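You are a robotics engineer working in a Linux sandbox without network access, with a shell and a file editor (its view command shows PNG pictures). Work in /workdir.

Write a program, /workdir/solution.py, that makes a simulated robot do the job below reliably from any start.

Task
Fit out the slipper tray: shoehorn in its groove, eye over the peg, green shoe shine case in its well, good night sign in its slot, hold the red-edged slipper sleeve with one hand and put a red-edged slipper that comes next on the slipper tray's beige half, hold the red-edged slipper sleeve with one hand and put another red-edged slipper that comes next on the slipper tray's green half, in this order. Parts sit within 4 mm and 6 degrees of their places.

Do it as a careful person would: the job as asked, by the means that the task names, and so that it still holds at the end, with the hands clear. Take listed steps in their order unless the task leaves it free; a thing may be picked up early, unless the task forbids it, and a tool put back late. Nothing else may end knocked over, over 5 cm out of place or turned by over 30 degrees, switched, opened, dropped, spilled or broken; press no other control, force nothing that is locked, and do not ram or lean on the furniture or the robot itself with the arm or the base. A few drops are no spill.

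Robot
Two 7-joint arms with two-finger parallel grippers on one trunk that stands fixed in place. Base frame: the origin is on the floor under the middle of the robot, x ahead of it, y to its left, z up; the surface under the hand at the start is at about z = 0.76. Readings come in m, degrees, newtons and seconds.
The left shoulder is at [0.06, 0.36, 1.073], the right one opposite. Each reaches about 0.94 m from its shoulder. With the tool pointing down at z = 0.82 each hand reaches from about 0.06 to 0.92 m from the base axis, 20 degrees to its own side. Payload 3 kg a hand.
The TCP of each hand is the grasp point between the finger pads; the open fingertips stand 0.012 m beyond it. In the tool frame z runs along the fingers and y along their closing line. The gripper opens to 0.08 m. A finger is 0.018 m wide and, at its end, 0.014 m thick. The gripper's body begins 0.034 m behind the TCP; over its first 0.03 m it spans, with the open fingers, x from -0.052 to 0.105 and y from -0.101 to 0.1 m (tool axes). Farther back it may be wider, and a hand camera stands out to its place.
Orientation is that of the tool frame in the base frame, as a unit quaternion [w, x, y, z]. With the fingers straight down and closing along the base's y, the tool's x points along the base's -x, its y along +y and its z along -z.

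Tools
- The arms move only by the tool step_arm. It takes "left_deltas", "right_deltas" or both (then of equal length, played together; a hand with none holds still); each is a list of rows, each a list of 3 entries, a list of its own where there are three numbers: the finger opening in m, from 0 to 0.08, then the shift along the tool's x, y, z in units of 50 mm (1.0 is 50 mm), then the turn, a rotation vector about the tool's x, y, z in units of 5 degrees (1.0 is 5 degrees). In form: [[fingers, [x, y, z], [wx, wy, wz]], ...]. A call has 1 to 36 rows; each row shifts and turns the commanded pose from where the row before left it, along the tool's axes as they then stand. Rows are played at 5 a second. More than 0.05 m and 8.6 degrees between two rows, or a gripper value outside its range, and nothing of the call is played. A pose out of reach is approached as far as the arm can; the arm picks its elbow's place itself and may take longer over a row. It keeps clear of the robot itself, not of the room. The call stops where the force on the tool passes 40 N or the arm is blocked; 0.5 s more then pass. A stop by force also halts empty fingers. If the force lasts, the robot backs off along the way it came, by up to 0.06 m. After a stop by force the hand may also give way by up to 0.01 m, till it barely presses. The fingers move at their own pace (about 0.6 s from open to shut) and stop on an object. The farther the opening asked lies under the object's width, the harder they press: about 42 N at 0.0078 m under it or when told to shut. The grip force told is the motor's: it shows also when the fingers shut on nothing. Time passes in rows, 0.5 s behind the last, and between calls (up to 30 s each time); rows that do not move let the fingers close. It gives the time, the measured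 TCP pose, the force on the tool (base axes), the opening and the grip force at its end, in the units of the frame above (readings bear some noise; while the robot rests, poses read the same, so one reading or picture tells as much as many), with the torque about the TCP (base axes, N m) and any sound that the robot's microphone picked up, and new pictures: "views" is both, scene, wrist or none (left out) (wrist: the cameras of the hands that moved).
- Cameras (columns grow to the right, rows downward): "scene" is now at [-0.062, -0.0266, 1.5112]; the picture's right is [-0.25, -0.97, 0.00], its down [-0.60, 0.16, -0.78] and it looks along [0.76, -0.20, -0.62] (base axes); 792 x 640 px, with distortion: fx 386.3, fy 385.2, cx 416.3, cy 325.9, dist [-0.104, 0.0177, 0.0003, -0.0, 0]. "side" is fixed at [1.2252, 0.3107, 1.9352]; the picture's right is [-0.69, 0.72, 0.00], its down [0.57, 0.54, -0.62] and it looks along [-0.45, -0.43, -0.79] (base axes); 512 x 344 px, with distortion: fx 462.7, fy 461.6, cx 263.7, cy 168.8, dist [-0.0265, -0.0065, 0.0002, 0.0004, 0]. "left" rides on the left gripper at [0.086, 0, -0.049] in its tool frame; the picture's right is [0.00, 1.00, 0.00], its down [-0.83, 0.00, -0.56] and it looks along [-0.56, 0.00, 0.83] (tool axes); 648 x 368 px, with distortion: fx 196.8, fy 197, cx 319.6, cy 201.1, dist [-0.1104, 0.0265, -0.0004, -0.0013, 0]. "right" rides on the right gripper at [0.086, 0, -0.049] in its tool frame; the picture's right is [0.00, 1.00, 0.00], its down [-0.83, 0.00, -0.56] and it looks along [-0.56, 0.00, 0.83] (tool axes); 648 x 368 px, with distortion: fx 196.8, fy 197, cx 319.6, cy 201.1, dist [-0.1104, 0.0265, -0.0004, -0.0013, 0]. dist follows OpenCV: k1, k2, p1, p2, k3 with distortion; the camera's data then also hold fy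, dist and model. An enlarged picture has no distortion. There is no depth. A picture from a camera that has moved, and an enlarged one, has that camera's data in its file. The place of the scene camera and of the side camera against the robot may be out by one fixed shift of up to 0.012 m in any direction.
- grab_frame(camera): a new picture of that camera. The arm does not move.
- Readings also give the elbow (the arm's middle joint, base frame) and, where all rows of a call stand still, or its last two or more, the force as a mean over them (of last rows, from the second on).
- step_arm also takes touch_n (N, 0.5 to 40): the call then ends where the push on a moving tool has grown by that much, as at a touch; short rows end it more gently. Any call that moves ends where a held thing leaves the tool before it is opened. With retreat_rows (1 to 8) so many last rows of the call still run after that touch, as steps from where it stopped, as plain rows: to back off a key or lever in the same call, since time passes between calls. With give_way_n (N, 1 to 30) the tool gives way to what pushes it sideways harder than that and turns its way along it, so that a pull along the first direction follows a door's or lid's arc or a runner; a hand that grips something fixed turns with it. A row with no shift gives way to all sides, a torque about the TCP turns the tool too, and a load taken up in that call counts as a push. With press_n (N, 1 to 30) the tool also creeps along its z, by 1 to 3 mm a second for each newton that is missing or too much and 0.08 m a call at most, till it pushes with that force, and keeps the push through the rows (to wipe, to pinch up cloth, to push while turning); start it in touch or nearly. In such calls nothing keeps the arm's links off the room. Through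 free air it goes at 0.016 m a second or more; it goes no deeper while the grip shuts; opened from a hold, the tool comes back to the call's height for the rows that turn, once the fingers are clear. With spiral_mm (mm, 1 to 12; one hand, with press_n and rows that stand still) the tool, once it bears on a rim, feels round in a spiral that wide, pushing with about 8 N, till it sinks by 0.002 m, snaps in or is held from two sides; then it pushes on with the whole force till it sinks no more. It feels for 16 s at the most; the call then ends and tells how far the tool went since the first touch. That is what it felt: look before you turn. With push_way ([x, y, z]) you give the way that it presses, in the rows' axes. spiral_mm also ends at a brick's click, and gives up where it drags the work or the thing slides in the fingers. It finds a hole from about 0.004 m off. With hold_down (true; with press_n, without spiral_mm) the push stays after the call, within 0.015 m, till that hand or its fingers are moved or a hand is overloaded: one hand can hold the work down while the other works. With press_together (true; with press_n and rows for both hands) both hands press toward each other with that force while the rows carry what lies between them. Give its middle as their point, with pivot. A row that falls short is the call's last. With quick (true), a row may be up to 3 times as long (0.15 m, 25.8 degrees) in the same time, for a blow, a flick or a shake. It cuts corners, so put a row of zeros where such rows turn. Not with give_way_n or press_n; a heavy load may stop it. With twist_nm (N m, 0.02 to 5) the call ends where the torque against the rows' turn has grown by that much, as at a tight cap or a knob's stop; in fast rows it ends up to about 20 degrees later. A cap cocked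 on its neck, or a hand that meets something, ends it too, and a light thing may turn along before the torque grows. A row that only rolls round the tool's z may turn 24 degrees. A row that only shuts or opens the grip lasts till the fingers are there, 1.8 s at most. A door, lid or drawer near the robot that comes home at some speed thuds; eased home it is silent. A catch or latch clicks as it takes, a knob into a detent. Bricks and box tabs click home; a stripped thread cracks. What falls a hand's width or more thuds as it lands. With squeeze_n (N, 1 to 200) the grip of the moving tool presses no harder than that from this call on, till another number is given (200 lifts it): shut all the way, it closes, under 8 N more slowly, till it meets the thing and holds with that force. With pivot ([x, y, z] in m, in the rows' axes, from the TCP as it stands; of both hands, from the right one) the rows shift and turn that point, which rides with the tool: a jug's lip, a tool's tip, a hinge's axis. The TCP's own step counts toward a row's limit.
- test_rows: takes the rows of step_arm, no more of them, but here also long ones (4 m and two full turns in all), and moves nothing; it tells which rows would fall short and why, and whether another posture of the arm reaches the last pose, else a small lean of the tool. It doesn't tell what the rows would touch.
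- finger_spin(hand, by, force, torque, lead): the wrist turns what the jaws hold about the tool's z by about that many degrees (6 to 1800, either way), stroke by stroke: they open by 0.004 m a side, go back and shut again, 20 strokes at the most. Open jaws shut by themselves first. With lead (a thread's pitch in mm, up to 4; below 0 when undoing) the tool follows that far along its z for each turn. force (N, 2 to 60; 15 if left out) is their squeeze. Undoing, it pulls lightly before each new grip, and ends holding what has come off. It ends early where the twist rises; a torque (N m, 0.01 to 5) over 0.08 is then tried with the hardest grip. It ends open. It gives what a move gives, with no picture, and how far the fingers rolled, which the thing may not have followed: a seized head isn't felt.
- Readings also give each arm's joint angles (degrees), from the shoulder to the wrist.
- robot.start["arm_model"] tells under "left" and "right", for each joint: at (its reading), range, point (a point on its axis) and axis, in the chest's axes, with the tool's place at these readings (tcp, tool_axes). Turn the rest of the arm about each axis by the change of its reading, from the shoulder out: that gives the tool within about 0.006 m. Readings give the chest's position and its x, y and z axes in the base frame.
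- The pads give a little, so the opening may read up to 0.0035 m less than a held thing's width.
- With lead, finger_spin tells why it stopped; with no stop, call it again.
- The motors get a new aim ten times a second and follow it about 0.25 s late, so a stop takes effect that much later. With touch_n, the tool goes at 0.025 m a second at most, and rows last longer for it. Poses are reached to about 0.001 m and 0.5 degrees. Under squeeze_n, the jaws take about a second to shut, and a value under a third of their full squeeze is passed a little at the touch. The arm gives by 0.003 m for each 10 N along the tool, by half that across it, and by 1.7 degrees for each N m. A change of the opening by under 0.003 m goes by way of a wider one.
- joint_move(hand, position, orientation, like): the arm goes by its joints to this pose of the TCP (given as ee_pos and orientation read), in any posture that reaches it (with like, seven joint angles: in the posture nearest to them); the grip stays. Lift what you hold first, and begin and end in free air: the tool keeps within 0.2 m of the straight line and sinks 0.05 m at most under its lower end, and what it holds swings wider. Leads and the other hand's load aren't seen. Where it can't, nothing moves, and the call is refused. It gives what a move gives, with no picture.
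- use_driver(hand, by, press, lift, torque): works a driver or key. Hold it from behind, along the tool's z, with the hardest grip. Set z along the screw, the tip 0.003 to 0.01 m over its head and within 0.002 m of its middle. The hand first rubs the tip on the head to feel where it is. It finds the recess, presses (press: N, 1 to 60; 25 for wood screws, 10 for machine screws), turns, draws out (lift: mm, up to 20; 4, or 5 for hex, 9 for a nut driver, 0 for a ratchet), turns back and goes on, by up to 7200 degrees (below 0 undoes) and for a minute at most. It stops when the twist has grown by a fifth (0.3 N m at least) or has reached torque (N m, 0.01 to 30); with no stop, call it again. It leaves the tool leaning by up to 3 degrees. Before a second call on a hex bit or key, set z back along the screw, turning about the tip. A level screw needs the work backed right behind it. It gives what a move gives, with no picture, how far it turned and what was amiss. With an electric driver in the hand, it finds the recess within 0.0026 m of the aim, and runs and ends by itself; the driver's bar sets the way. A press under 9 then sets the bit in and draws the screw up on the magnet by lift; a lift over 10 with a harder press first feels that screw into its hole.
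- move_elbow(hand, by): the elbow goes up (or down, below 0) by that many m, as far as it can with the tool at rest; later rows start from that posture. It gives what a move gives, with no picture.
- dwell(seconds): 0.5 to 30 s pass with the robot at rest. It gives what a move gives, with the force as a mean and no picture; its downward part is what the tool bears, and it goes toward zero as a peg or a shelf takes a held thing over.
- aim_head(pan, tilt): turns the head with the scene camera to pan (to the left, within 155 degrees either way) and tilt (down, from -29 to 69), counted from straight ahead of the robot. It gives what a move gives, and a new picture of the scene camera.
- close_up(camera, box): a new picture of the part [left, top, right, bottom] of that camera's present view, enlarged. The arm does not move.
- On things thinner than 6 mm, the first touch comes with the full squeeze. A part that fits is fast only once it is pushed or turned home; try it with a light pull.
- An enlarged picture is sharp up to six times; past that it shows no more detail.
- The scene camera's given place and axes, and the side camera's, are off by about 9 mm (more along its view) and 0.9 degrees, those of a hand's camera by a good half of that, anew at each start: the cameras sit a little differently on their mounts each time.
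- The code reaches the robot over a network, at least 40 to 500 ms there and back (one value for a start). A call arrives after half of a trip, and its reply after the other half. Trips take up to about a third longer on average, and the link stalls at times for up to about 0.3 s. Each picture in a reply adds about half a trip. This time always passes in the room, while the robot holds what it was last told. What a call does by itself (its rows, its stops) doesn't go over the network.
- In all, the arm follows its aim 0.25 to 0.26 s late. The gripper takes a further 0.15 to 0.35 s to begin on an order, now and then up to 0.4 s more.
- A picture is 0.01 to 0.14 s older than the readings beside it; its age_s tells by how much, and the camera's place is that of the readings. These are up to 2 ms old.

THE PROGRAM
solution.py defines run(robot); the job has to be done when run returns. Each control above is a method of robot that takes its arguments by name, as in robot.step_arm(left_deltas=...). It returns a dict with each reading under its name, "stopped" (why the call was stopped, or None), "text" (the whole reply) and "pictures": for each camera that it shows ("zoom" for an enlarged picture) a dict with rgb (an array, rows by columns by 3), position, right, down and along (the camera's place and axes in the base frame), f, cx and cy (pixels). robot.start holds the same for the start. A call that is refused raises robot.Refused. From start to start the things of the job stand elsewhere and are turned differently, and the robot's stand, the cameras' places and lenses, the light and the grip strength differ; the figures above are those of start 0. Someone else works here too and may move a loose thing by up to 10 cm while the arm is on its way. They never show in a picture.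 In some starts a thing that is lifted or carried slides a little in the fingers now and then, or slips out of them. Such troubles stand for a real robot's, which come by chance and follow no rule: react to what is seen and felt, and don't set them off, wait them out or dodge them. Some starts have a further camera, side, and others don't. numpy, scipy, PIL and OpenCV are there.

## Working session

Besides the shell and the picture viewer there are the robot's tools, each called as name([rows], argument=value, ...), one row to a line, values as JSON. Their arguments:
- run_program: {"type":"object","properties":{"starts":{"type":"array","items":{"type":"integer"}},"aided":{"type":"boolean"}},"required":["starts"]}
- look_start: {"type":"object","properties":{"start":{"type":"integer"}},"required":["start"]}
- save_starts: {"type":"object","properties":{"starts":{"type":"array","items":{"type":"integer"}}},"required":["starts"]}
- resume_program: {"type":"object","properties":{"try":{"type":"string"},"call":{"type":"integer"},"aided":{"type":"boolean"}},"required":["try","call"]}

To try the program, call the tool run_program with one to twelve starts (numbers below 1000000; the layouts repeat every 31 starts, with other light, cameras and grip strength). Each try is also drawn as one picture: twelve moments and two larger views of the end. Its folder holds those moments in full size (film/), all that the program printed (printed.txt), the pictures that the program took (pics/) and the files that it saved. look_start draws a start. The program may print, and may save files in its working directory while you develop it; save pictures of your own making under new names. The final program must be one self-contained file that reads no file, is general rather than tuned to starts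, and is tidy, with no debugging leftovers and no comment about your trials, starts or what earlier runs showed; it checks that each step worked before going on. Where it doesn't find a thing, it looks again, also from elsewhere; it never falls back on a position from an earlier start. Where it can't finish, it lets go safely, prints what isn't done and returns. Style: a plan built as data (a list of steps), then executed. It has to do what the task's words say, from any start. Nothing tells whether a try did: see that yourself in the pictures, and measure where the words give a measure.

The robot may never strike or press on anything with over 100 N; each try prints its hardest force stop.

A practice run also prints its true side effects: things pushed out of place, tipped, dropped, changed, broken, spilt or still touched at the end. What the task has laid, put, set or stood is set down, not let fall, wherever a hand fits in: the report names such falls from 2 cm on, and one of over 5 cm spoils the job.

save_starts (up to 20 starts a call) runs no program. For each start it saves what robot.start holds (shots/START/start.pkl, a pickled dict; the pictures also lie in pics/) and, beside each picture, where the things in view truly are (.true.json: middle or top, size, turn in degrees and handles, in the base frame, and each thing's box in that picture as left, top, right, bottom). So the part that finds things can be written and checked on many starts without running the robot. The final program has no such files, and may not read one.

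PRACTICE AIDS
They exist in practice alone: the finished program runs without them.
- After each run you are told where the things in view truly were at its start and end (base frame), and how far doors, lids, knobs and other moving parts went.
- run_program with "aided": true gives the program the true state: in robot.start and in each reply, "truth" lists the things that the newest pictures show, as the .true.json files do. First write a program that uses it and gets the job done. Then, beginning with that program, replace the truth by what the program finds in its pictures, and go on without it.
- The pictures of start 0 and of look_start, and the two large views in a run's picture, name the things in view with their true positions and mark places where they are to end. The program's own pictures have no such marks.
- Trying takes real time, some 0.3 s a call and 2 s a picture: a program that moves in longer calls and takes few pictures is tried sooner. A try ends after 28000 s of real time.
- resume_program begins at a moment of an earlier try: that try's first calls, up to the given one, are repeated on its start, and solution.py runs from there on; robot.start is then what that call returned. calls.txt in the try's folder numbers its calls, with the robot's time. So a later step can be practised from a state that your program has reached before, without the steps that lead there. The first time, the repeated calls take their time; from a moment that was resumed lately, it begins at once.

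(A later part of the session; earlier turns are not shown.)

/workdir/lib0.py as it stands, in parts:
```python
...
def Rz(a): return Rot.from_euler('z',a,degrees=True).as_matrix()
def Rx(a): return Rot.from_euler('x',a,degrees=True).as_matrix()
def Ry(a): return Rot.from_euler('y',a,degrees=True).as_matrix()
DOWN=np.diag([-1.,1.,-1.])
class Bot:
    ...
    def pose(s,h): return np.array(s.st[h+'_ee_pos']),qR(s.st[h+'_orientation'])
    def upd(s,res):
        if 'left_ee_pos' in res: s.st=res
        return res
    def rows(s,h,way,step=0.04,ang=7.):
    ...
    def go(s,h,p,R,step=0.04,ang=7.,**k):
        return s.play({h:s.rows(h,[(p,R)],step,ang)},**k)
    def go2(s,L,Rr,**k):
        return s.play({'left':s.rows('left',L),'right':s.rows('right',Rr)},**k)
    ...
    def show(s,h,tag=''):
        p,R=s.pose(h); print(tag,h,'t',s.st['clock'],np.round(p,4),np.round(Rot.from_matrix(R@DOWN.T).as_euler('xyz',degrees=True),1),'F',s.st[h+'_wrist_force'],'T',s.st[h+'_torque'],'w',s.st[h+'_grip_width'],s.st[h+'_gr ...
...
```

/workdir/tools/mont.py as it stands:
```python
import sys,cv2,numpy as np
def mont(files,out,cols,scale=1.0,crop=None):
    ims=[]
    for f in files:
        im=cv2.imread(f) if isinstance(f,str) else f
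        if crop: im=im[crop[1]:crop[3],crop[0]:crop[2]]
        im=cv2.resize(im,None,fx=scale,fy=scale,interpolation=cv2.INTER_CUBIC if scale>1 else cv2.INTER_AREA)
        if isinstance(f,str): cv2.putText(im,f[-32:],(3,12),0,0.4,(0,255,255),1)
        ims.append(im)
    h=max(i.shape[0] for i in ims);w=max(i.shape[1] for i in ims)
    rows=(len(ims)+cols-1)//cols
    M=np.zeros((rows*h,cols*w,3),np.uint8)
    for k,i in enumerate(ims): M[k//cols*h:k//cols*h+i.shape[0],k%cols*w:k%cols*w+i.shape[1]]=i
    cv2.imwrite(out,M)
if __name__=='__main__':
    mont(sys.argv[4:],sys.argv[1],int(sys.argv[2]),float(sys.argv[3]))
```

run_program(starts=[4], aided=true)

```text
start 4: the program ran to its end; ended at 24 s after 28 calls; force stops 0; side effects: none; picture: runs/004_start4/film.png
truly, at the start (base frame, m): shoehorn middle [0.496, -0.015, 0.768], turned 158.0 degrees; shoe shine case middle [0.639, -0.148, 0.773], turned 13.0 degrees; good night sign middle [0.591, 0.003, 0.792], turned -80.0 degrees; red-edged slipper middle [0.59, 0.245, 0.764]; red-edged slipper sleeve middle [0.59, 0.224, 0.769]; slipper tray's beige half top [0.89, -0.174, 0.765], turned -90.0 degrees; red-edged slipper middle [0.59, 0.246, 0.773]; slipper tray's green half top [0.759, -0.174, 0.765], turned -90.0 degrees; coaster middle [0.76, 0.295, 0.763], turned -90.0 degrees; coaster middle [0.76, 0.42, 0.763], turned -90.0 degrees; sponge middle [0.755, 0.13, 0.776]; sign holder middle [0.591, 0.003, 0.767], turned -80.0 degrees; slipper tray middle [0.834, -0.15, 0.775], turned -90.0 degrees
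truly, at the end (base frame, m): shoehorn middle [0.496, -0.015, 0.768], turned 158.0 degrees; shoe shine case middle [0.639, -0.148, 0.773], turned 13.0 degrees; good night sign middle [0.591, 0.003, 0.792], turned -80.0 degrees; red-edged slipper middle [0.59, 0.245, 0.764]; red-edged slipper sleeve middle [0.59, 0.224, 0.769]; slipper tray's beige half top [0.89, -0.174, 0.765], turned -90.0 degrees; red-edged slipper middle [0.59, 0.246, 0.773]; slipper tray's green half top [0.759, -0.174, 0.765], turned -90.0 degrees; sign holder middle [0.591, 0.003, 0.767], turned -80.0 degrees; sponge middle [0.755, 0.13, 0.776]; coaster middle [0.76, 0.295, 0.763], turned -90.0 degrees; slipper tray middle [0.834, -0.15, 0.775], turned -90.0 degrees; coaster middle [0.76, 0.42, 0.763], turned -90.0 degrees
8]), 'right': array([-0.0041,  1.    ,  0.0038]), 'down': array([ 1.    ,  0.0041, -0.0034]), 'along': array([-0.0034,  0.0038, -1.    ]), 'f': 381.4, 'cx': 322.1, 'cy': 188.1, 'age_s': 0.116, 'rgb': (372, 648, 3)}
[{'name': 'shoehorn', 'centre': [0.496, -0.015, 0.768], 'size': [0.035, 0.152, 0.016], 'yaw': 158.0, 'tilt': 0, 'foot_top_z': [0.76, 0.776]}, {'name': 'shoe shine case', 'centre': [0.639, -0.148, 0.773], 'size': [0.034, 0.06, 0.026], 'yaw': 13.0, 'tilt': 0, 'foot_top_z': [0.76, 0.786]}, {'name': 'good night sign', 'centre': [0.591, 0.003, 0.792], 'size': [0.07, 0.005, 0.055], 'yaw': -80.0, 'tilt': 0, 'foot_top_z': [0.765, 0.82]}, {'name': 'red-edged slipper', 'centre': [0.59, 0.245, 0.764], 'corners': [[0.623, 0.11, 0.763], [0.63, 0.356, 0.765], [0.55, 0.356, 0.765], [0.557, 0.11, 0.763]], 'top_z': 0.77}, {'name': 'red-edged slipper sleeve', 'centre': [0.59, 0.224, 0.769], 'corners': [[0.663, 0.07, 0.76], [0.663, 0.382, 0.76], [0.517, 0.382, 0.76], [0.517, 0.07,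 0.761]], 'top_z': 0.783}, {'name': "slipper tray's beige half", 'top': [0.89, -0.174, 0.765], 'size': [0.304, 0.131], 'yaw': -90.0}, {'name': 'red-edged slipper', 'centre': [0.59, 0.246, 0.773], 'corners': [[0.623, 0.111, 0.772], [0.63, 0.357, 0.777], [0.55, 0.357, 0.774], [0.557, 0.111, 0.77]], 'top_z': 0.78}, {'name': "slipper tray's green half", 'top': [0.759, -0.174, 0.765], 'size': [0.304, 0.131], 'yaw': -90.0}, {'name': 'sign holder', 'centre': [0.591, 0.003, 0.767], 'size': [0.084, 0.036, 0.015], 'yaw': -80.0, 'tilt': 0, 'foot_top_z': [0.76, 0.775]}, {'name': 'sponge', 'centre': [0.755, 0.13, 0.776], 'corners': [[0.792, 0.091, 0.763], [0.777, 0.179, 0.763], [0.718, 0.169, 0.763], [0.733, 0.081, 0.777]], 'top_z': 0.792}, {'name': 'slipper tray', 'centre': [0.834, -0.15, 0.775], 'size': [0.36, 0.288, 0.03], 'yaw': -90.0, 'tilt': 0, 'foot_top_z': [0.76, 0.79]}, {'name': 'coaster', 'centre': [0.76, 0.295, 0.763], 'size': [0.1, 0.1, 0.006], 'yaw': -90.0, 'tilt': 0, 'foot_top_z': [0.76, 0.766]}, {'name': 'coaster', 'centre': [0.76, 0.42, 0.763], 'size': [0.1, 0.1, 0.006], 'yaw': -90.0, 'tilt': 0, 'foot_top_z': [0.76, 0.766]}]
[0.63295725 0.22       0.89627344]
 left t 19.7 [0.6326 0.2197 0.8971] [-0.  34.  -0.1] F [-0.5, 0.6, 0.6] T [0.02, -0.06, 0.0] w 0.0799 0.1 q [8.8, 39.7, 3.6, 84.4, 4.4, 89.4, 10.7]
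[0.59     0.079087 0.873054]
 left t 23.4 [0.59   0.0803 0.8711] [ 0.2 -0.  90.2] F [-0.1, 1.2, 1.4] T [-0.03, 0.03, -0.02] w 0.0799 0.0 q [37.9, 25.0, -10.3, 116.4, 7.0, 39.2, 113.4]
```

```bash
cd /workdir; ls runs/004_start4 runs/004_start4/pics; cat runs/004_start4/calls.txt | cut -c1-150; grep -v "^\[{" runs/004_start4/printed.txt | cut -c1-260
```

```text
runs/004_start4:
calls.txt
film
film.png
pics
printed.txt
solution.py

runs/004_start4/pics:
000_left.json
000_left.png
000_right.json
000_right.png
000_scene.json
000_scene.png
000_side.json
000_side.png
002_scene.json
002_scene.png
003_zoom.json
003_zoom.png
005_right.json
005_right.png
006_zoom.json
006_zoom.png
008_right.json
008_right.png
010_zoom.json
010_zoom.png
012_right.json
012_right.png
013_zoom.json
013_zoom.png
015_right.json
015_right.png
016_zoom.json
016_zoom.png
018_right.json
018_right.png
019_zoom.json
019_zoom.png
022_right.json
022_right.png
023_zoom.json
023_zoom.png
027_left.json
027_left.png
028_zoom.json
028_zoom.png
030_left.json
030_left.png
031_zoom.json
031_zoom.png
1 1.8 s step_arm
2 2.9 s aim_head
3 3.1 s close_up
4 6.8 s step_arm
5 6.9 s grab_frame
6 7.0 s close_up
7 7.9 s step_arm
8 8.0 s grab_frame
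9 8.2 s close_up
10 9.1 s step_arm
11 9.2 s grab_frame
12 9.3 s close_up
13 10.2 s step_arm
14 10.3 s grab_frame
15 10.4 s close_up
16 12.1 s step_arm
17 12.2 s grab_frame
18 12.3 s close_up
19 13.8 s step_arm
20 13.9 s grab_frame
21 14.0 s close_up
22 17.3 s step_arm
23 19.7 s step_arm
24 19.8 s grab_frame
25 19.9 s close_up
26 23.4 s step_arm
27 23.5 s grab_frame
28 23.7 s close_up
dict_keys(['stopped', 'text', 'clock', 'left_ee_pos', 'left_orientation', 'left_wrist_force', 'left_torque', 'left_grip_width', 'left_grip_force', 'left_joint angles', 'left_elbow', 'right_ee_pos', 'right_orientation', 'right_wrist_force', 'right_torque', 'rig
 left t 1.8 [0.5009 0.4504 1.0997] [-0.1 -0.1 -0.1] F [0.2, 0.3, -1.5] T [-0.01, 0.02, -0.03] w 0.0799 0.0 q [-3.0, -18.3, -8.0, 133.9, -2.6, 64.3, -9.5]
 right t 1.8 [ 0.4489 -0.4516  1.0981] [ 0.2 -0.   0.1] F [0.1, 0.6, -0.9] T [0.0, 0.06, -0.04] w 0.0799 0.0 q [-3.2, -27.7, -9.2, 142.1, -4.4, 65.3, -9.5]
clock: 2.9
left_ee_pos: [0.5009, 0.4503, 1.1]
left_orientation: [0.0, 0.0, 1.0, 0.0]
left_wrist_force: [0.0, -0.5, -0.2]
left_torque: [-0.01, -0.02, -0.03]
left_grip_width: 0.0799
left_grip_force: 0.0
left_joint angles: [-3.0, -18.3, -8.0, 133.8, -2.8, 64.4, -9.4]
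left_elbow: [0.0394, 0.3693, 1.3988]
right_ee_pos: [0.4491, -0.4512, 1.0982]
right_orientation: [0.0, 0.0, 1.0, 0.0]
right_wrist_force: [-0.3, 1.1, -1.2]
right_torque: [0.01, 0.01, -0.01]
right_grip_width: 0.0799
right_grip_force: 0.1
right_joint angles: [-3.2, -27.6, -9.0, 142.1, -4.6, 65.3, -9.2]
right_elbow: [-0.0146, -0.3687, 1.3943]
chest position: [0.0, -0.0, 1.0729]
chest axes: [[1.0, 0.0, 0.0], [0.0, 1.0, 0.0], [0.0, 0.0, 1.0]]
head pan, tilt: [0.0, 45.0]
3.87 times; it has an f, cx and cy of its own {'position': array([-6.5100e-02,  1.0000e-04,  1.4995e+00]), 'right': array([ 5.e-04, -1.e+00,  0.e+00]), 'down': array([-7.072e-01, -4.000e-04, -7.070e-01]), 'along': array([ 7.070e-01,  4.000e-04, -7.072e-01]), '
[ 0.78799083 -0.15        0.93142914]
 right t 6.8 [ 0.7812 -0.1568  0.9335] [-0.3 14.6 -0.3] F [0.1, 0.7, -0.3] T [-0.04, -0.06, -0.03] w 0.0799 0.0 q [13.9, 68.3, 3.1, 27.7, 0.7, 98.2, 15.6]
{'position': array([ 0.7088, -0.1564,  1.0035]), 'right': array([ 0.0039,  1.    , -0.0053]), 'down': array([ 0.9419, -0.0019,  0.3359]), 'along': array([ 0.3359, -0.0062, -0.9419]), 'f': 381.4, 'cx': 322.1, 'cy': 188.1, 'age_s': 0.107, 'rgb': (372, 648, 3)}
[ 0.80447016 -0.          0.88422555]
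 right t 7.9 [ 0.7803 -0.1536  0.9326] [-0.4 14.6 -0.3] F [0.2, 1.6, 0.0] T [0.03, 0.03, -0.01] w 0.0799 0.1 q [14.1, 68.1, 3.1, 28.1, 0.8, 97.9, 15.9]
{'position': array([ 0.7081, -0.1537,  1.0021]), 'right': array([ 0.0038,  1.    , -0.0056]), 'down': array([ 0.9419, -0.0017,  0.3357]), 'along': array([ 0.3357, -0.0065, -0.9419]), 'f': 381.4, 'cx': 322.1, 'cy': 188.1, 'age_s': 0.126, 'rgb': (372, 648, 3)}
[ 0.87346 -0.02     0.88132]
 right t 9.1 [ 0.7812 -0.151   0.9318] [-0.3 14.2 -0.3] F [0.3, 0.0, -0.4] T [-0.01, 0.01, -0.01] w 0.0799 0.0 q [14.2, 68.7, 3.1, 27.2, 0.8, 97.9, 16.0]
{'position': array([ 0.7086, -0.1514,  1.0007]), 'right': array([ 0.0044,  1.    , -0.0041]), 'down': array([ 0.9404, -0.0028,  0.34  ]), 'along': array([ 0.34  , -0.0054, -0.9404]), 'f': 381.4, 'cx': 322.1, 'cy': 188.1, 'age_s': 0.102, 'rgb': (372, 648, 3)}
[ 0.92346 -0.15     0.88132]
 right t 10.2 [ 0.782  -0.1515  0.9305] [-0.1 14.2 -0.2] F [0.3, -0.4, 0.6] T [0.0, 0.02, 0.01] w 0.0799 0.1 q [14.2, 68.9, 3.1, 27.0, 0.8, 97.8, 16.0]
{'position': array([ 0.7092, -0.1516,  0.9996]), 'right': array([ 0.0046,  1.    , -0.0036]), 'down': array([ 0.9397, -0.0031,  0.3421]), 'along': array([ 0.3421, -0.005 , -0.9397]), 'f': 381.4, 'cx': 322.1, 'cy': 188.1, 'age_s': 0.115, 'rgb': (372, 648, 3)}
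[ 0.65295725 -0.07        0.89627344]
 right t 12.1 [ 0.6519 -0.0691  0.8972] [-0.4 33.6 -0.1] F [1.2, -0.6, -0.5] T [0.01, -0.02, -0.02] w 0.0799 0.2 q [17.8, 54.2, 7.8, 59.5, 6.5, 97.7, 23.1]
{'position': array([ 0.6063, -0.0693,  0.9858]), 'right': array([-0.0027,  1.    , -0.0034]), 'down': array([1.    , 0.0028, 0.0092]), 'along': array([ 0.0092, -0.0034, -1.    ]), 'f': 381.4, 'cx': 322.1, 'cy': 188.1, 'age_s': 0.112, 'rgb': (372, 648, 3)}
[ 0.54304266 -0.015       0.87627463]
 right t 13.8 [ 0.5452 -0.0152  0.8787] [ 0.2 34.3  0.3] F [0.9, -0.6, -0.2] T [0.01, 0.02, -0.03] w 0.0799 0.0 q [21.3, 39.9, 11.0, 88.6, 10.3, 82.0, 27.2]
{'position': array([ 0.4998, -0.0158,  0.9678]), 'right': array([-0.0041,  1.    ,  0.0038]), 'down': array([ 1.    ,  0.0041, -0.0034]), 'along': array([-0.0034,  0.0038, -1.    ]), 'f': 381.4, 'cx': 322.1, 'cy': 188.1, 'age_s': 0.116, 'rgb': (372, 648, 3)}
[0.63295725 0.22       0.89627344]
 left t 19.7 [0.6326 0.2197 0.8971] [-0.  34.  -0.1] F [-0.5, 0.6, 0.6] T [0.02, -0.06, 0.0] w 0.0799 0.1 q [8.8, 39.7, 3.6, 84.4, 4.4, 89.4, 10.7]
[0.59     0.079087 0.873054]
 left t 23.4 [0.59   0.0803 0.8711] [ 0.2 -0.  90.2] F [-0.1, 1.2, 1.4] T [-0.03, 0.03, -0.02] w 0.0799 0.0 q [37.9, 25.0, -10.3, 116.4, 7.0, 39.2, 113.4]
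```

View /workdir/runs/004_start4/film.png

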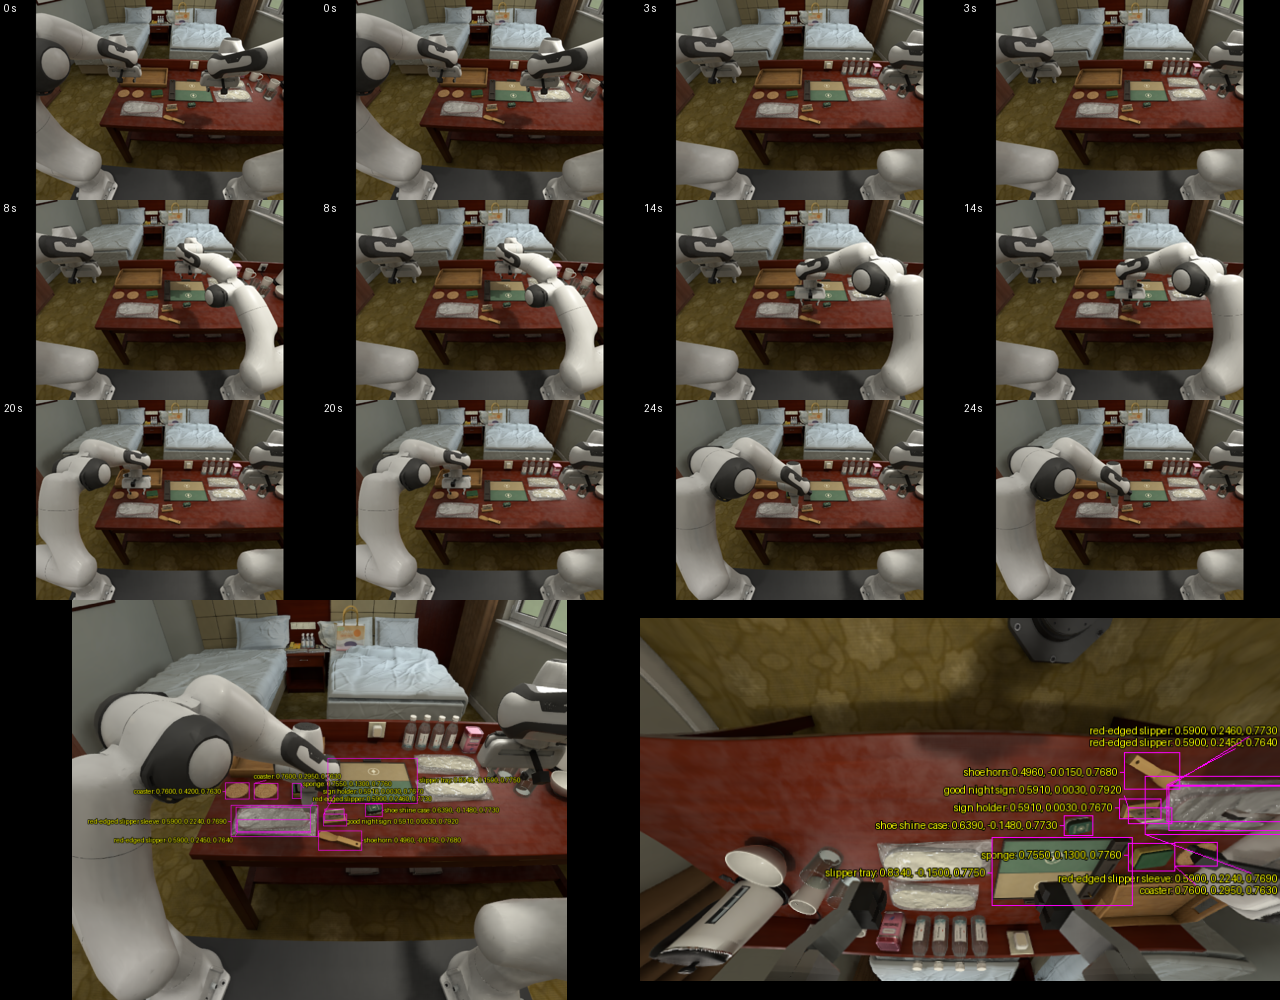

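```bash
cd /workdir; P=runs/004_start4/pics; python3 tools/mont.py view/a.png 2 1.45 $P/{005_right,006_zoom,018_right,019_zoom,022_right,023_zoom}.png;  python3 tools/mont.py view/b.png 2 1.45 $P/{027_left,028_zoom,030_left,031_zoom}.png
```

```text
(no output)
```

View /workdir/view/a.png

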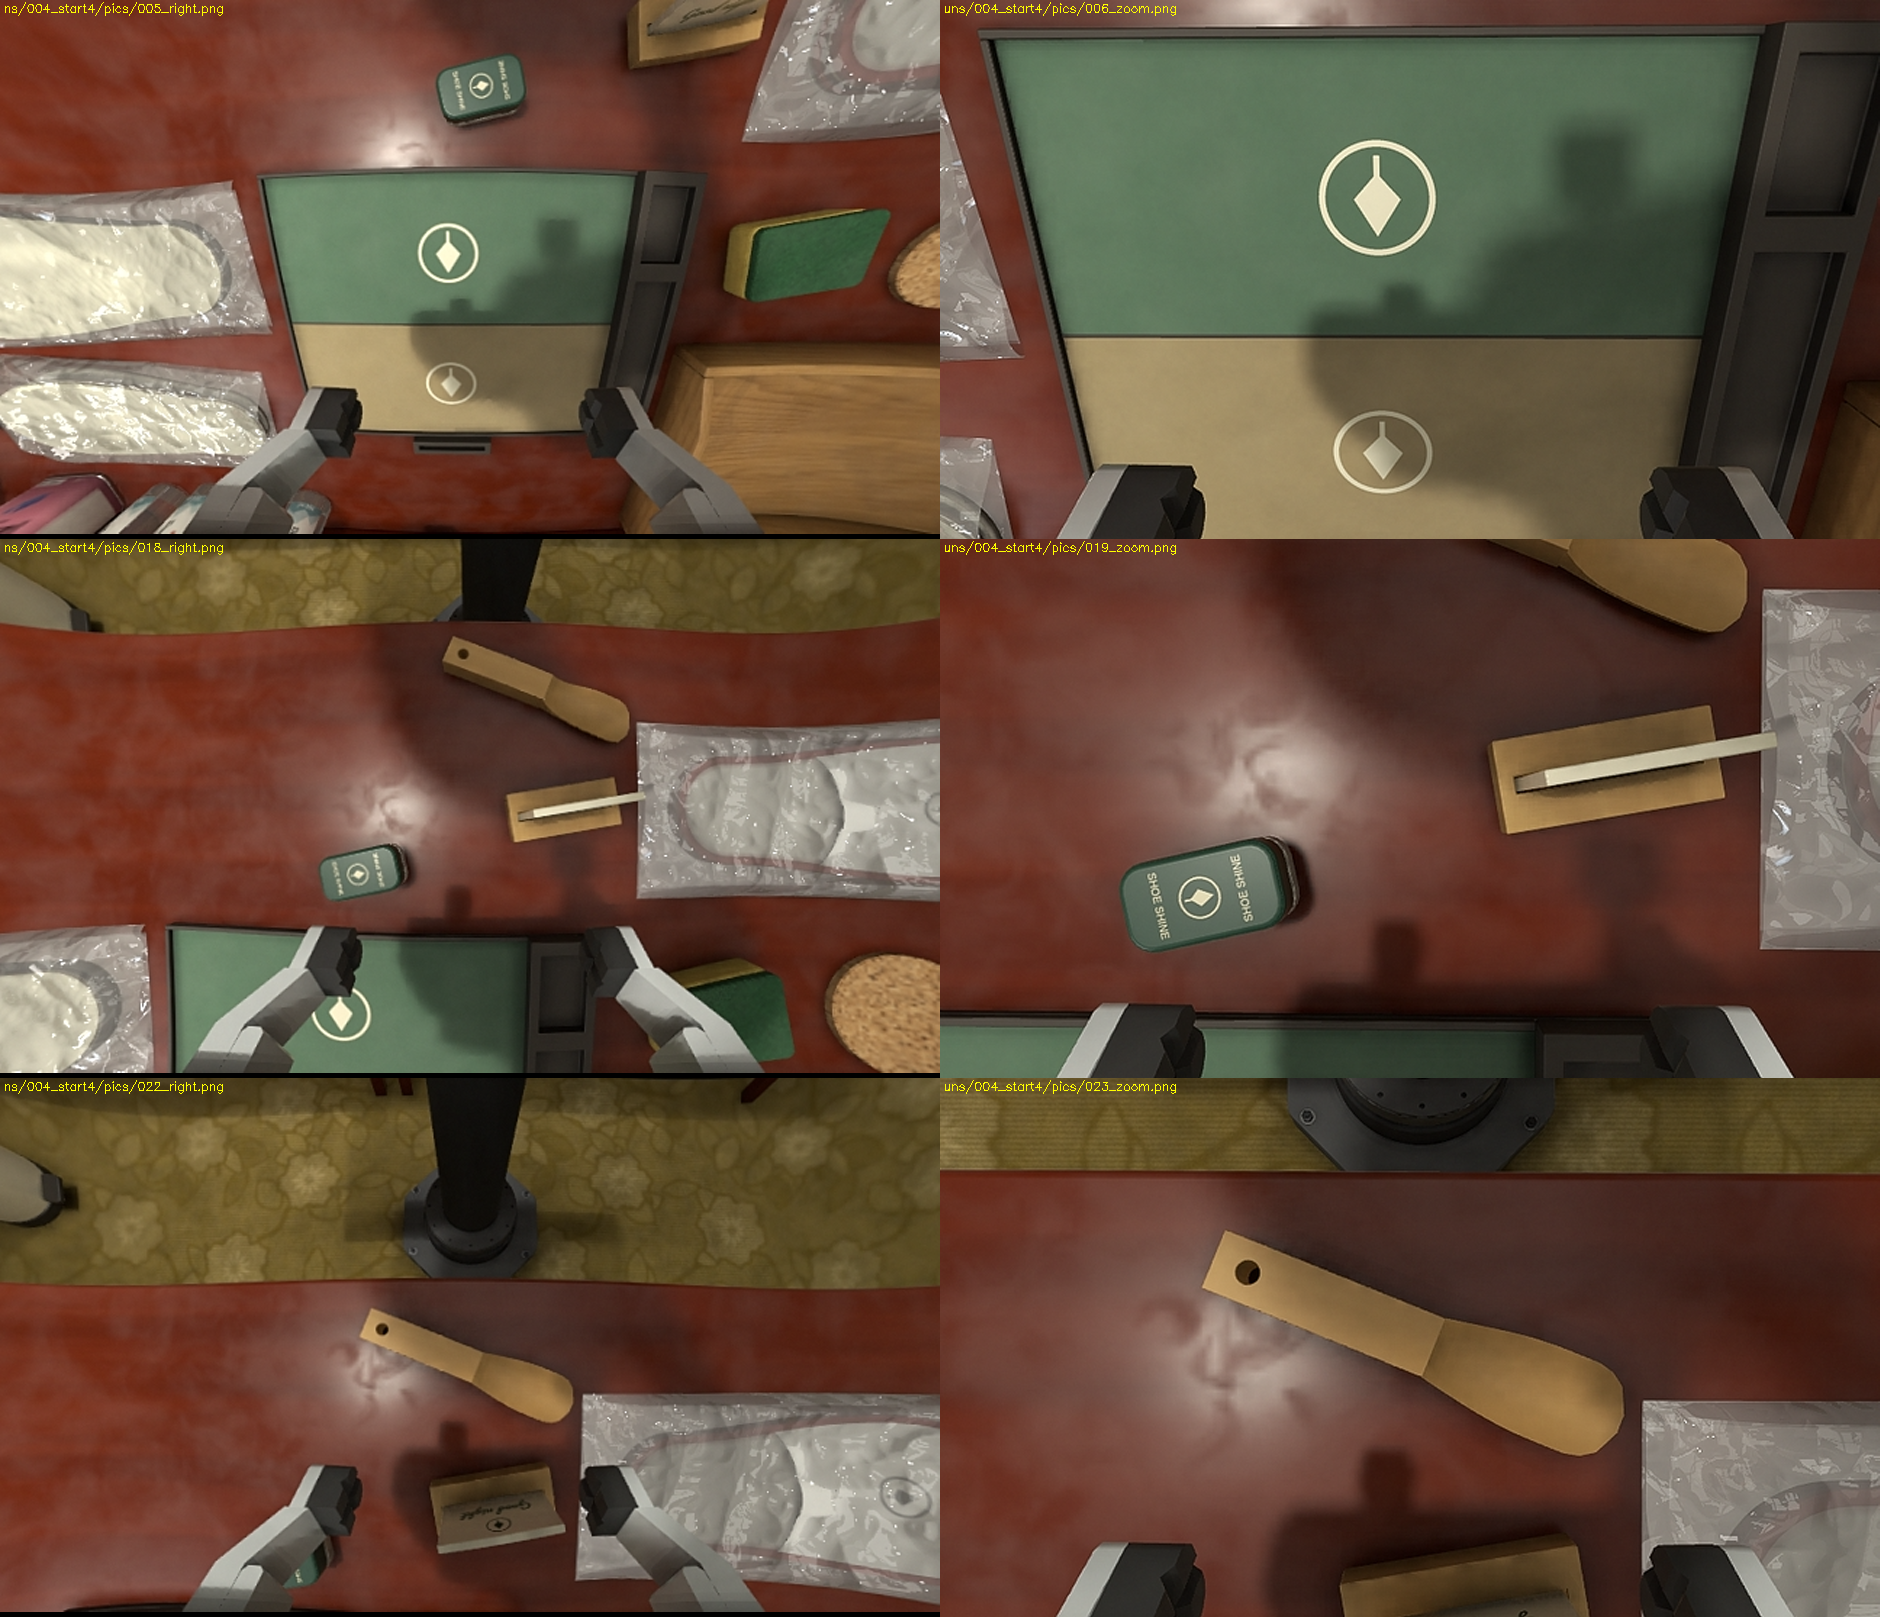

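View /workdir/view/b.png

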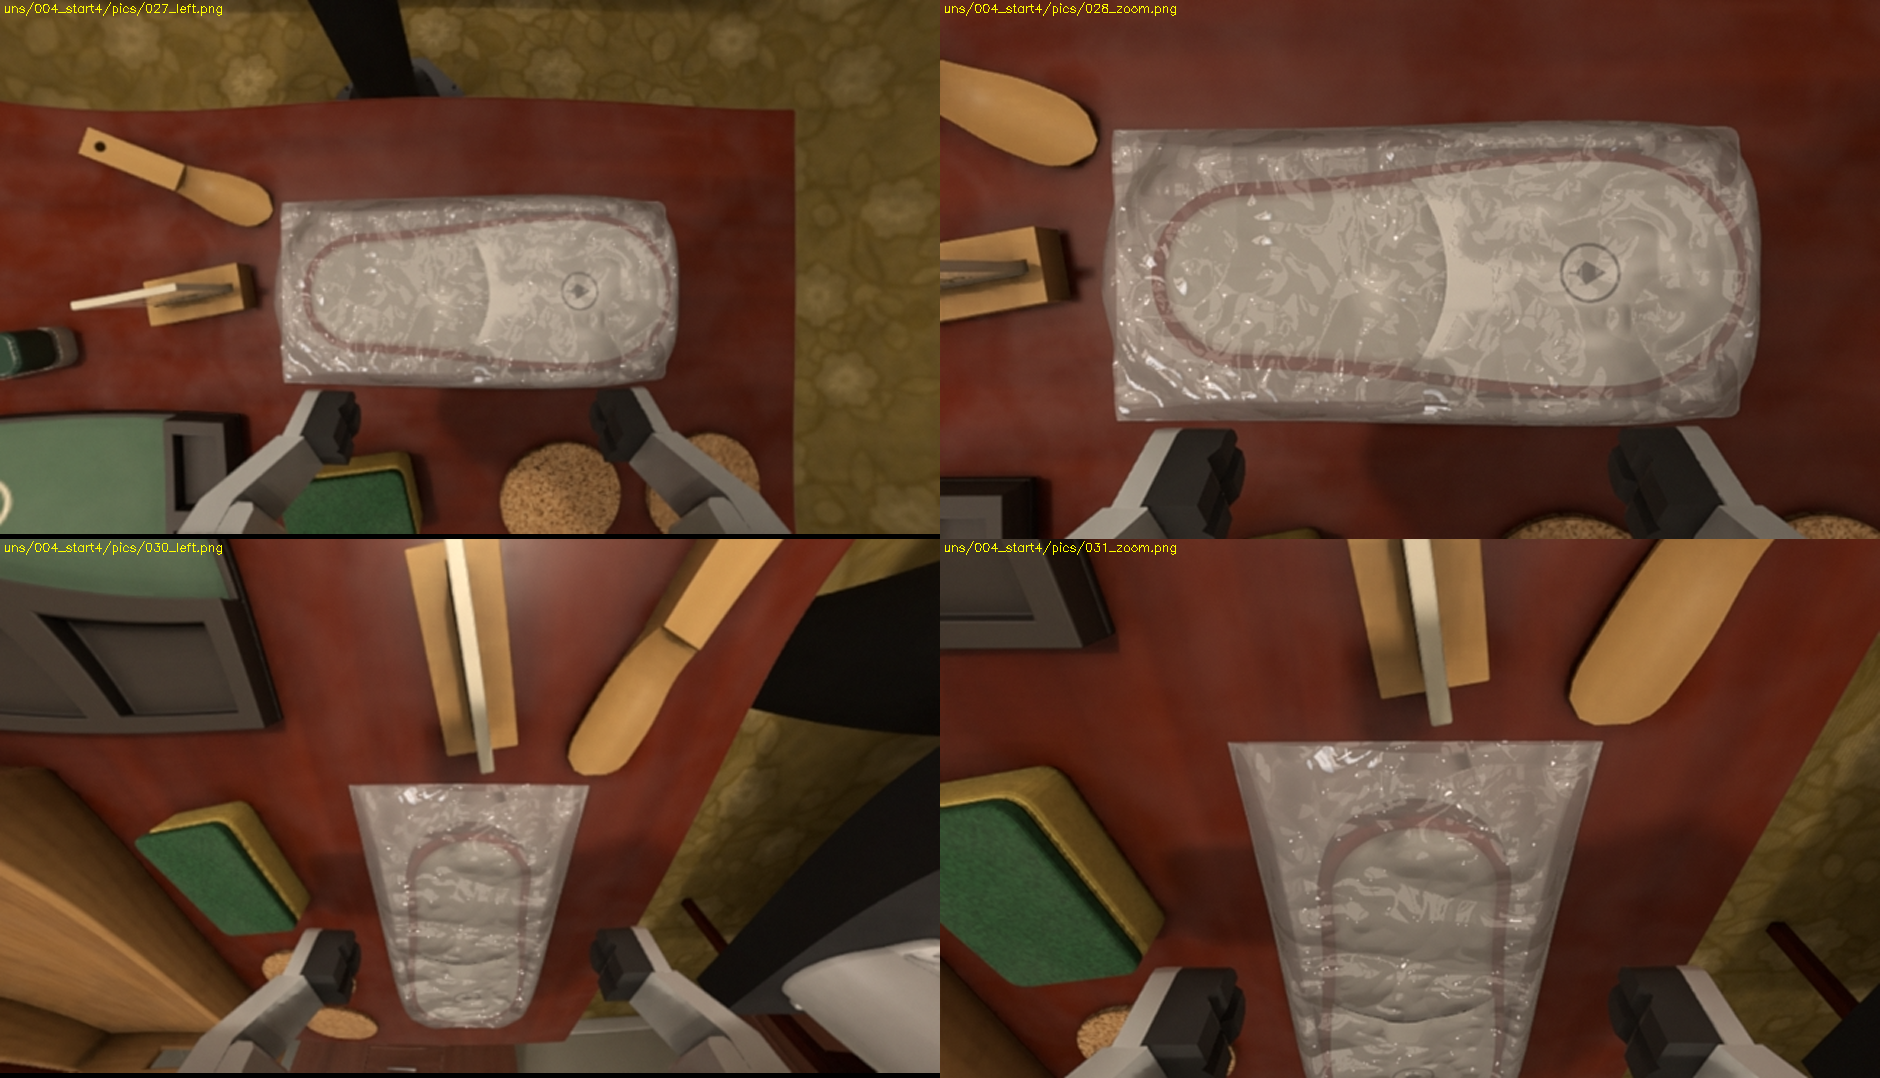

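View /workdir/runs/004_start4/pics/003_zoom.png

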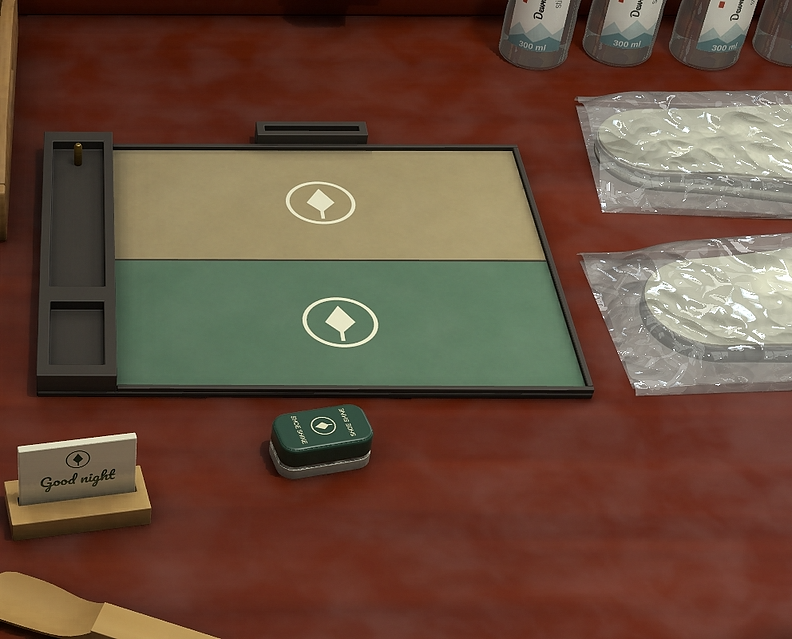

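```bash
cd /workdir; cat >> lib0.py <<'E'
def keep(res,name):
    d={k:v for k,v in res.items() if k!='text'}
    pickle.dump(d,open(name+'.pkl','wb'))
def zoom_at(robot,b,h,P,half,name=None):
    p,R=b.pose(h)
    c=p+R@np.array([0.086,0,-0.049]); pic=robot.start['pictures'][h]
    v=R.T@(np.array(P)-c); X=np.array([v[1],v@[-0.8266,0,-0.5627],v@[-0.5627,0,0.8266]])
    u=pic['cx']+pic['f']*X[0]/X[2]; w=pic['cy']+pic['f']*X[1]/X[2]
    box=[int(max(0,u-half)),int(max(0,w-half*0.57)),int(min(648,u+half)),int(min(368,w+half*0.57))]
    r=robot.close_up(camera=h,box=box)
    if name: keep(r,name)
    return r
E
cat > exp1.py <<'E'
def run(robot):
    b=Bot(robot)
    b.go2([((0.5,0.45,1.1),DOWN)],[((0.5,-0.35,1.0),DOWN)])
    ty=-0.25
    r=robot.aim_head(pan=0,tilt=45)
    R=Rx(25)@Rz(90)@DOWN
    b.go('right',(0.6,-0.14,0.9),R); b.show('right')
    b.go('right',(0.59,-0.09,0.82),R); b.show('right')
    keep(robot.grab_frame(camera='right'),'m0')
    zoom_at(robot,b,'right',(0.59,-0.03,0.77),90,'m1')
    b.go('right',(0.59,-0.06,0.81),Rx(30)@Rz(90)@DOWN); b.show('right')
    keep(robot.grab_frame(camera='right'),'m2')
    zoom_at(robot,b,'right',(0.59,-0.03,0.77),130,'m3')
    b.go('right',(0.59,-0.09,0.9),R)
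    k=0
    for p,R,tg in [((0.78,-0.2,0.86),Rz(30)@DOWN,[(0.73,ty+0.154,0.775),(0.92,ty+0.154,0.775)]),
                   ((0.85,-0.15,0.83),Rz(15)@Ry(-25)@DOWN,[(0.8,ty+0.154,0.775),(0.92,ty+0.154,0.775),(0.968,ty-0.024,0.775)]),
                   ((0.88,-0.27,0.83),Ry(-25)@DOWN,[(0.92,ty+0.154,0.775),(0.968,ty-0.024,0.775)]),
                   ((0.79,-0.2,0.85),Rz(90)@DOWN,[(0.73,ty+0.154,0.775),(0.92,ty+0.154,0.775),(0.968,ty-0.024,0.775)]),
                   ((0.77,-0.1,0.83),DOWN,[(0.73,ty+0.154,0.775),(0.92,ty+0.154,0.775)]),
                   ((0.74,-0.25,0.92),DOWN,[(0.82,ty,0.775)]),
                   ((0.70,-0.3,0.90),Rz(-45)@DOWN,[(0.82,ty,0.775)])]:
        r=b.go('right',p,R); b.show('right'); print(r['text'].split('head pan')[-1])
        b.upd(robot.dwell(seconds=0.5))
        keep(robot.grab_frame(camera='right'),'t%d'%k)
        for j,t in enumerate(tg): zoom_at(robot,b,'right',t,70 if len(tg)>1 else 190,'t%d_%d'%(k,j))
        k+=1
    r=robot.test_rows(right_deltas=b.rows('right',[((0.96,-0.274,0.815),Ry(-50)@DOWN)],0.5,80)); print(r)
E
cat lib0.py exp1.py > solution.py
```

```text
(no output)
```

run_program(starts=[18], aided=true)

```text
start 18: the program ran to its end; ended at 45 s after 46 calls; force stops 0; side effects: none; picture: runs/005_start18/film.png
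truly, at the start (base frame, m): shoehorn middle [0.556, -0.119, 0.768], turned -171.0 degrees; shoe shine case middle [0.601, -0.33, 0.773], turned 72.0 degrees; good night sign middle [0.638, -0.186, 0.792], turned -106.0 degrees; red-edged slipper middle [0.59, 0.145, 0.764]; red-edged slipper sleeve middle [0.59, 0.124, 0.769]; slipper tray's beige half top [0.89, -0.274, 0.765], turned -90.0 degrees; red-edged slipper middle [0.59, 0.146, 0.773]; slipper tray's green half top [0.759, -0.274, 0.765], turned -90.0 degrees; coaster middle [0.76, 0.195, 0.763], turned -90.0 degrees; coaster middle [0.76, 0.32, 0.763], turned -90.0 degrees; sponge middle [0.755, 0.03, 0.776]; sign holder middle [0.638, -0.186, 0.767], turned -106.0 degrees; wooden tray middle [0.99, 0.165, 0.791], turned -90.0 degrees
truly, at the end (base frame, m): shoehorn middle [0.556, -0.119, 0.768], turned -171.0 degrees; shoe shine case middle [0.601, -0.33, 0.773], turned 72.0 degrees; good night sign middle [0.638, -0.186, 0.792], turned -106.0 degrees; red-edged slipper middle [0.59, 0.145, 0.764]; red-edged slipper sleeve middle [0.59, 0.124, 0.769]; slipper tray's beige half top [0.89, -0.274, 0.765], turned -90.0 degrees; red-edged slipper middle [0.59, 0.146, 0.773]; slipper tray's green half top [0.759, -0.274, 0.765], turned -90.0 degrees; sign holder middle [0.638, -0.186, 0.767], turned -106.0 degrees; slipper tray middle [0.834, -0.25, 0.775], turned -90.0 degrees; slipper sleeve middle [0.774, -0.609, 0.769]; sponge middle [0.755, 0.03, 0.776]; grey-edged slipper middle [0.776, -0.63, 0.776]; grey-edged slipper middle [0.774, -0.63, 0.764]; lid middle [1.1, -0.47, 0.931], turned -110.0 degrees; slipper sleeve middle [0.95, -0.629, 0.769]
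68], 'size': [0.035, 0.152, 0.016], 'yaw': -171.0, 'tilt': 0, 'foot_top_z': [0.76, 0.776]}, {'name': 'shoe shine case', 'centre': [0.601, -0.33, 0.773], 'size': [0.034, 0.06, 0.026], 'yaw': 72.0, 'tilt': 0, 'foot_top_z': [0.76, 0.786]}, {'name': 'good night sign', 'centre': [0.638, -0.186, 0.792], 'size': [0.07, 0.005, 0.055], 'yaw': -106.0, 'tilt': 0, 'foot_top_z': [0.765, 0.82]}, {'name': 'red-edged slipper', 'centre': [0.59, 0.145, 0.764], 'corners': [[0.623, 0.01, 0.763], [0.63, 0.256, 0.765], [0.55, 0.256, 0.765], [0.557, 0.01, 0.763]], 'top_z': 0.77}, {'name': 'red-edged slipper sleeve', 'centre': [0.59, 0.124, 0.769], 'corners': [[0.663, -0.03, 0.76], [0.663, 0.282, 0.76], [0.517, 0.282, 0.76], [0.517, -0.03, 0.761]], 'top_z': 0.783}, {'name': "slipper tray's beige half", 'top': [0.89, -0.274, 0.765], 'size': [0.304, 0.131], 'yaw': -90.0}, {'name': 'red-edged slipper', 'centre': [0.59, 0.146, 0.773], 'corners': [[0.623, 0.011, 0.772], [0.63, 0.257, 0.777], [0.55, 0.257, 0.774], [0.557, 0.011, 0.77]], 'top_z': 0.78}, {'name': "slipper tray's green half", 'top': [0.759, -0.274, 0.765], 'size': [0.304, 0.131], 'yaw': -90.0}, {'name': 'sign holder', 'centre': [0.638, -0.186, 0.767], 'size': [0.084, 0.036, 0.015], 'yaw': -106.0, 'tilt': 0, 'foot_top_z': [0.76, 0.775]}, {'name': 'slipper tray', 'centre': [0.834, -0.25, 0.775], 'size': [0.36, 0.288, 0.03], 'yaw': -90.0, 'tilt': 0, 'foot_top_z': [0.76, 0.79]}, {'name': 'slipper sleeve', 'centre': [0.774, -0.609, 0.769], 'corners': [[0.856, -0.763, 0.761], [0.839, -0.451, 0.76], [0.693, -0.459, 0.76], [0.71, -0.771, 0.761]], 'top_z': 0.784}, {'name': 'sponge', 'centre': [0.755, 0.03, 0.776], 'corners': [[0.792, -0.009, 0.763], [0.777, 0.079, 0.763], [0.718, 0.069, 0.763], [0.733, -0.019, 0.777]], 'top_z': 0.792}, {'name':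 'grey-edged slipper', 'centre': [0.776, -0.63, 0.776], 'corners': [[0.822, -0.739, 0.779], [0.802, -0.494, 0.773], [0.736, -0.498, 0.771], [0.742, -0.744, 0.776]], 'top_z': 0.783}, {'name': 'grey-edged slipper', 'centre': [0.774, -0.63, 0.764], 'corners': [[0.819, -0.739, 0.765], [0.799, -0.493, 0.763], [0.734, -0.497, 0.763], [0.74, -0.743, 0.765]], 'top_z': 0.77}, {'name': 'lid', 'centre': [1.1, -0.47, 0.931], 'size': [0.03, 0.03, 0.015], 'yaw': -110.0, 'tilt': 0, 'foot_top_z': [0.923, 0.938]}, {'name': 'slipper sleeve', 'centre': [0.95, -0.629, 0.769], 'corners': [[1.033, -0.49, 0.76], [0.887, -0.48, 0.76], [0.867, -0.772, 0.76], [1.012, -0.782, 0.76]], 'top_z': 0.784}], 'pictures': {}}
```

```bash
cd /workdir; R=runs/005_start18; ls $R $R/pics | grep -v json | tr '\n' ' '; grep -v "^\[{" $R/printed.txt | cut -c1-330; P=$R/pics; python3 tools/mont.py view/a.png 2 1.45 $(ls $P/*.png | sed -n 6,9p); python3 tools/mont.py view/b.png 3 1.0 $(ls $P/*.png | sed -n 10,24p)
```

```text
runs/005_start18: calls.txt film film.png m0.pkl m1.pkl m2.pkl m3.pkl pics printed.txt solution.py t0.pkl t0_0.pkl t0_1.pkl t1.pkl t1_0.pkl t1_1.pkl t1_2.pkl t2.pkl t2_0.pkl t2_1.pkl t3.pkl t3_0.pkl t3_1.pkl t3_2.pkl t4.pkl t4_0.pkl t4_1.pkl t5.pkl t5_0.pkl t6.pkl t6_0.pkl  runs/005_start18/pics: 000_left.png 000_right.png 000_scene.png 000_side.png 002_scene.png 006_right.png 007_zoom.png 009_right.png 010_zoom.png 015_right.png 016_zoom.png 017_zoom.png 021_right.png 022_zoom.png 023_zoom.png 024_zoom.png 027_right.png 028_zoom.png 029_zoom.png 033_right.png 034_zoom.png 035_zoom.png 036_zoom.png 040_right.png 041_zoom.png 042_zoom.png 046_right.png 047_zoom.png 050_right.png 051_zoom.png  right t 8.0 [ 0.5972 -0.1391  0.9028] [ -0.1 -24.9  90.3] F [-0.2, -1.4, 0.3] T [-0.01, -0.01, 0.0] w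 0.0799 0.1 q [9.6, 17.7, 9.4, 124.4, 37.2, 35.7, -102.0]
 right t 9.4 [ 0.5876 -0.0897  0.8209] [ -0.1 -24.9  89.9] F [0.5, -0.2, -0.4] T [-0.04, 0.0, 0.03] w 0.0799 0.0 q [12.0, 29.4, 13.5, 121.6, 41.2, 25.0, -103.8]
 right t 11.0 [ 0.5895 -0.0576  0.8076] [  0.5 -30.3  89.8] F [0.0, -0.4, -0.1] T [-0.01, -0.02, -0.03] w 0.0799 0.1 q [9.3, 34.1, 18.7, 118.0, 47.0, 24.0, -108.7]
 right t 15.8 [ 0.7824 -0.2009  0.8613] [-0.3  0.3 30.1] F [0.8, -0.5, -0.4] T [-0.01, 0.03, -0.01] w 0.0799 0.1 q [24.4, 49.6, -16.4, 76.5, 14.6, 56.1, -24.8]
, tilt: [-0.1, 45.0]
 right t 19.6 [ 0.8499 -0.1494  0.8301] [  0.  -24.8  14.9] F [0.8, -0.9, 1.5] T [0.0, 0.0, 0.02] w 0.0799 0.1 q [26.1, 58.4, -14.4, 74.0, 23.2, 25.1, -13.0]
, tilt: [-0.1, 45.0]
 right t 23.6 [ 0.8818 -0.2691  0.8308] [  0.4 -25.   -0.3] F [-0.3, 0.1, 0.9] T [0.02, 0.02, 0.02] w 0.0799 0.1 q [21.4, 61.6, -20.7, 70.0, 26.9, 27.5, -6.2]
, tilt: [-0.1, 45.0]
 right t 29.3 [ 0.7866 -0.2007  0.8484] [-0.2  0.2 90. ] F [-1.2, 0.6, -0.1] T [-0.02, -0.01, -0.06] w 0.0799 0.1 q [14.8, 50.2, -3.3, 75.5, 2.7, 54.2, -78.8]
, tilt: [-0.1, 45.0]
 right t 35.3 [ 0.77   -0.1011  0.8301] [0.2 0.3 0.1] F [-0.2, -0.7, 0.0] T [0.0, 0.0, -0.01] w 0.0799 0.0 q [31.6, 56.4, -17.4, 69.4, 17.6, 57.0, 11.8]
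, tilt: [-0.1, 45.0]
 right t 39.2 [ 0.7361 -0.2486  0.9227] [-0.1 -0.2 -0.1] F [0.7, -0.3, -0.2] T [-0.01, 0.03, 0.0] w 0.0799 0.1 q [29.0, 35.0, -23.4, 93.9, 16.2, 54.2, 0.0]
, tilt: [-0.1, 45.0]
 right t 43.1 [ 0.7014 -0.2995  0.8983] [  0.3  -0.  -45.2] F [-0.1, 0.3, 0.0] T [-0.03, 0.01, 0.01] w 0.0799 0.0 q [35.0, 32.9, -32.8, 105.0, 23.3, 48.7, 36.0]
, tilt: [-0.1, 45.0]
{'stopped': None, 'text': 'every row is in reach', 'every row is in reach': '', 'truth': [{'name': 'shoehorn', 'centre': [0.556, -0.119, 0.768], 'size': [0.035, 0.152, 0.016], 'yaw': -171.0, 'tilt': 0, 'foot_top_z': [0.76, 0.776]}, {'name': 'shoe shine case', 'centre': [0.601, -0.33, 0.773], 'size': [0.034, 0.06, 0.026], 'yaw': 
```

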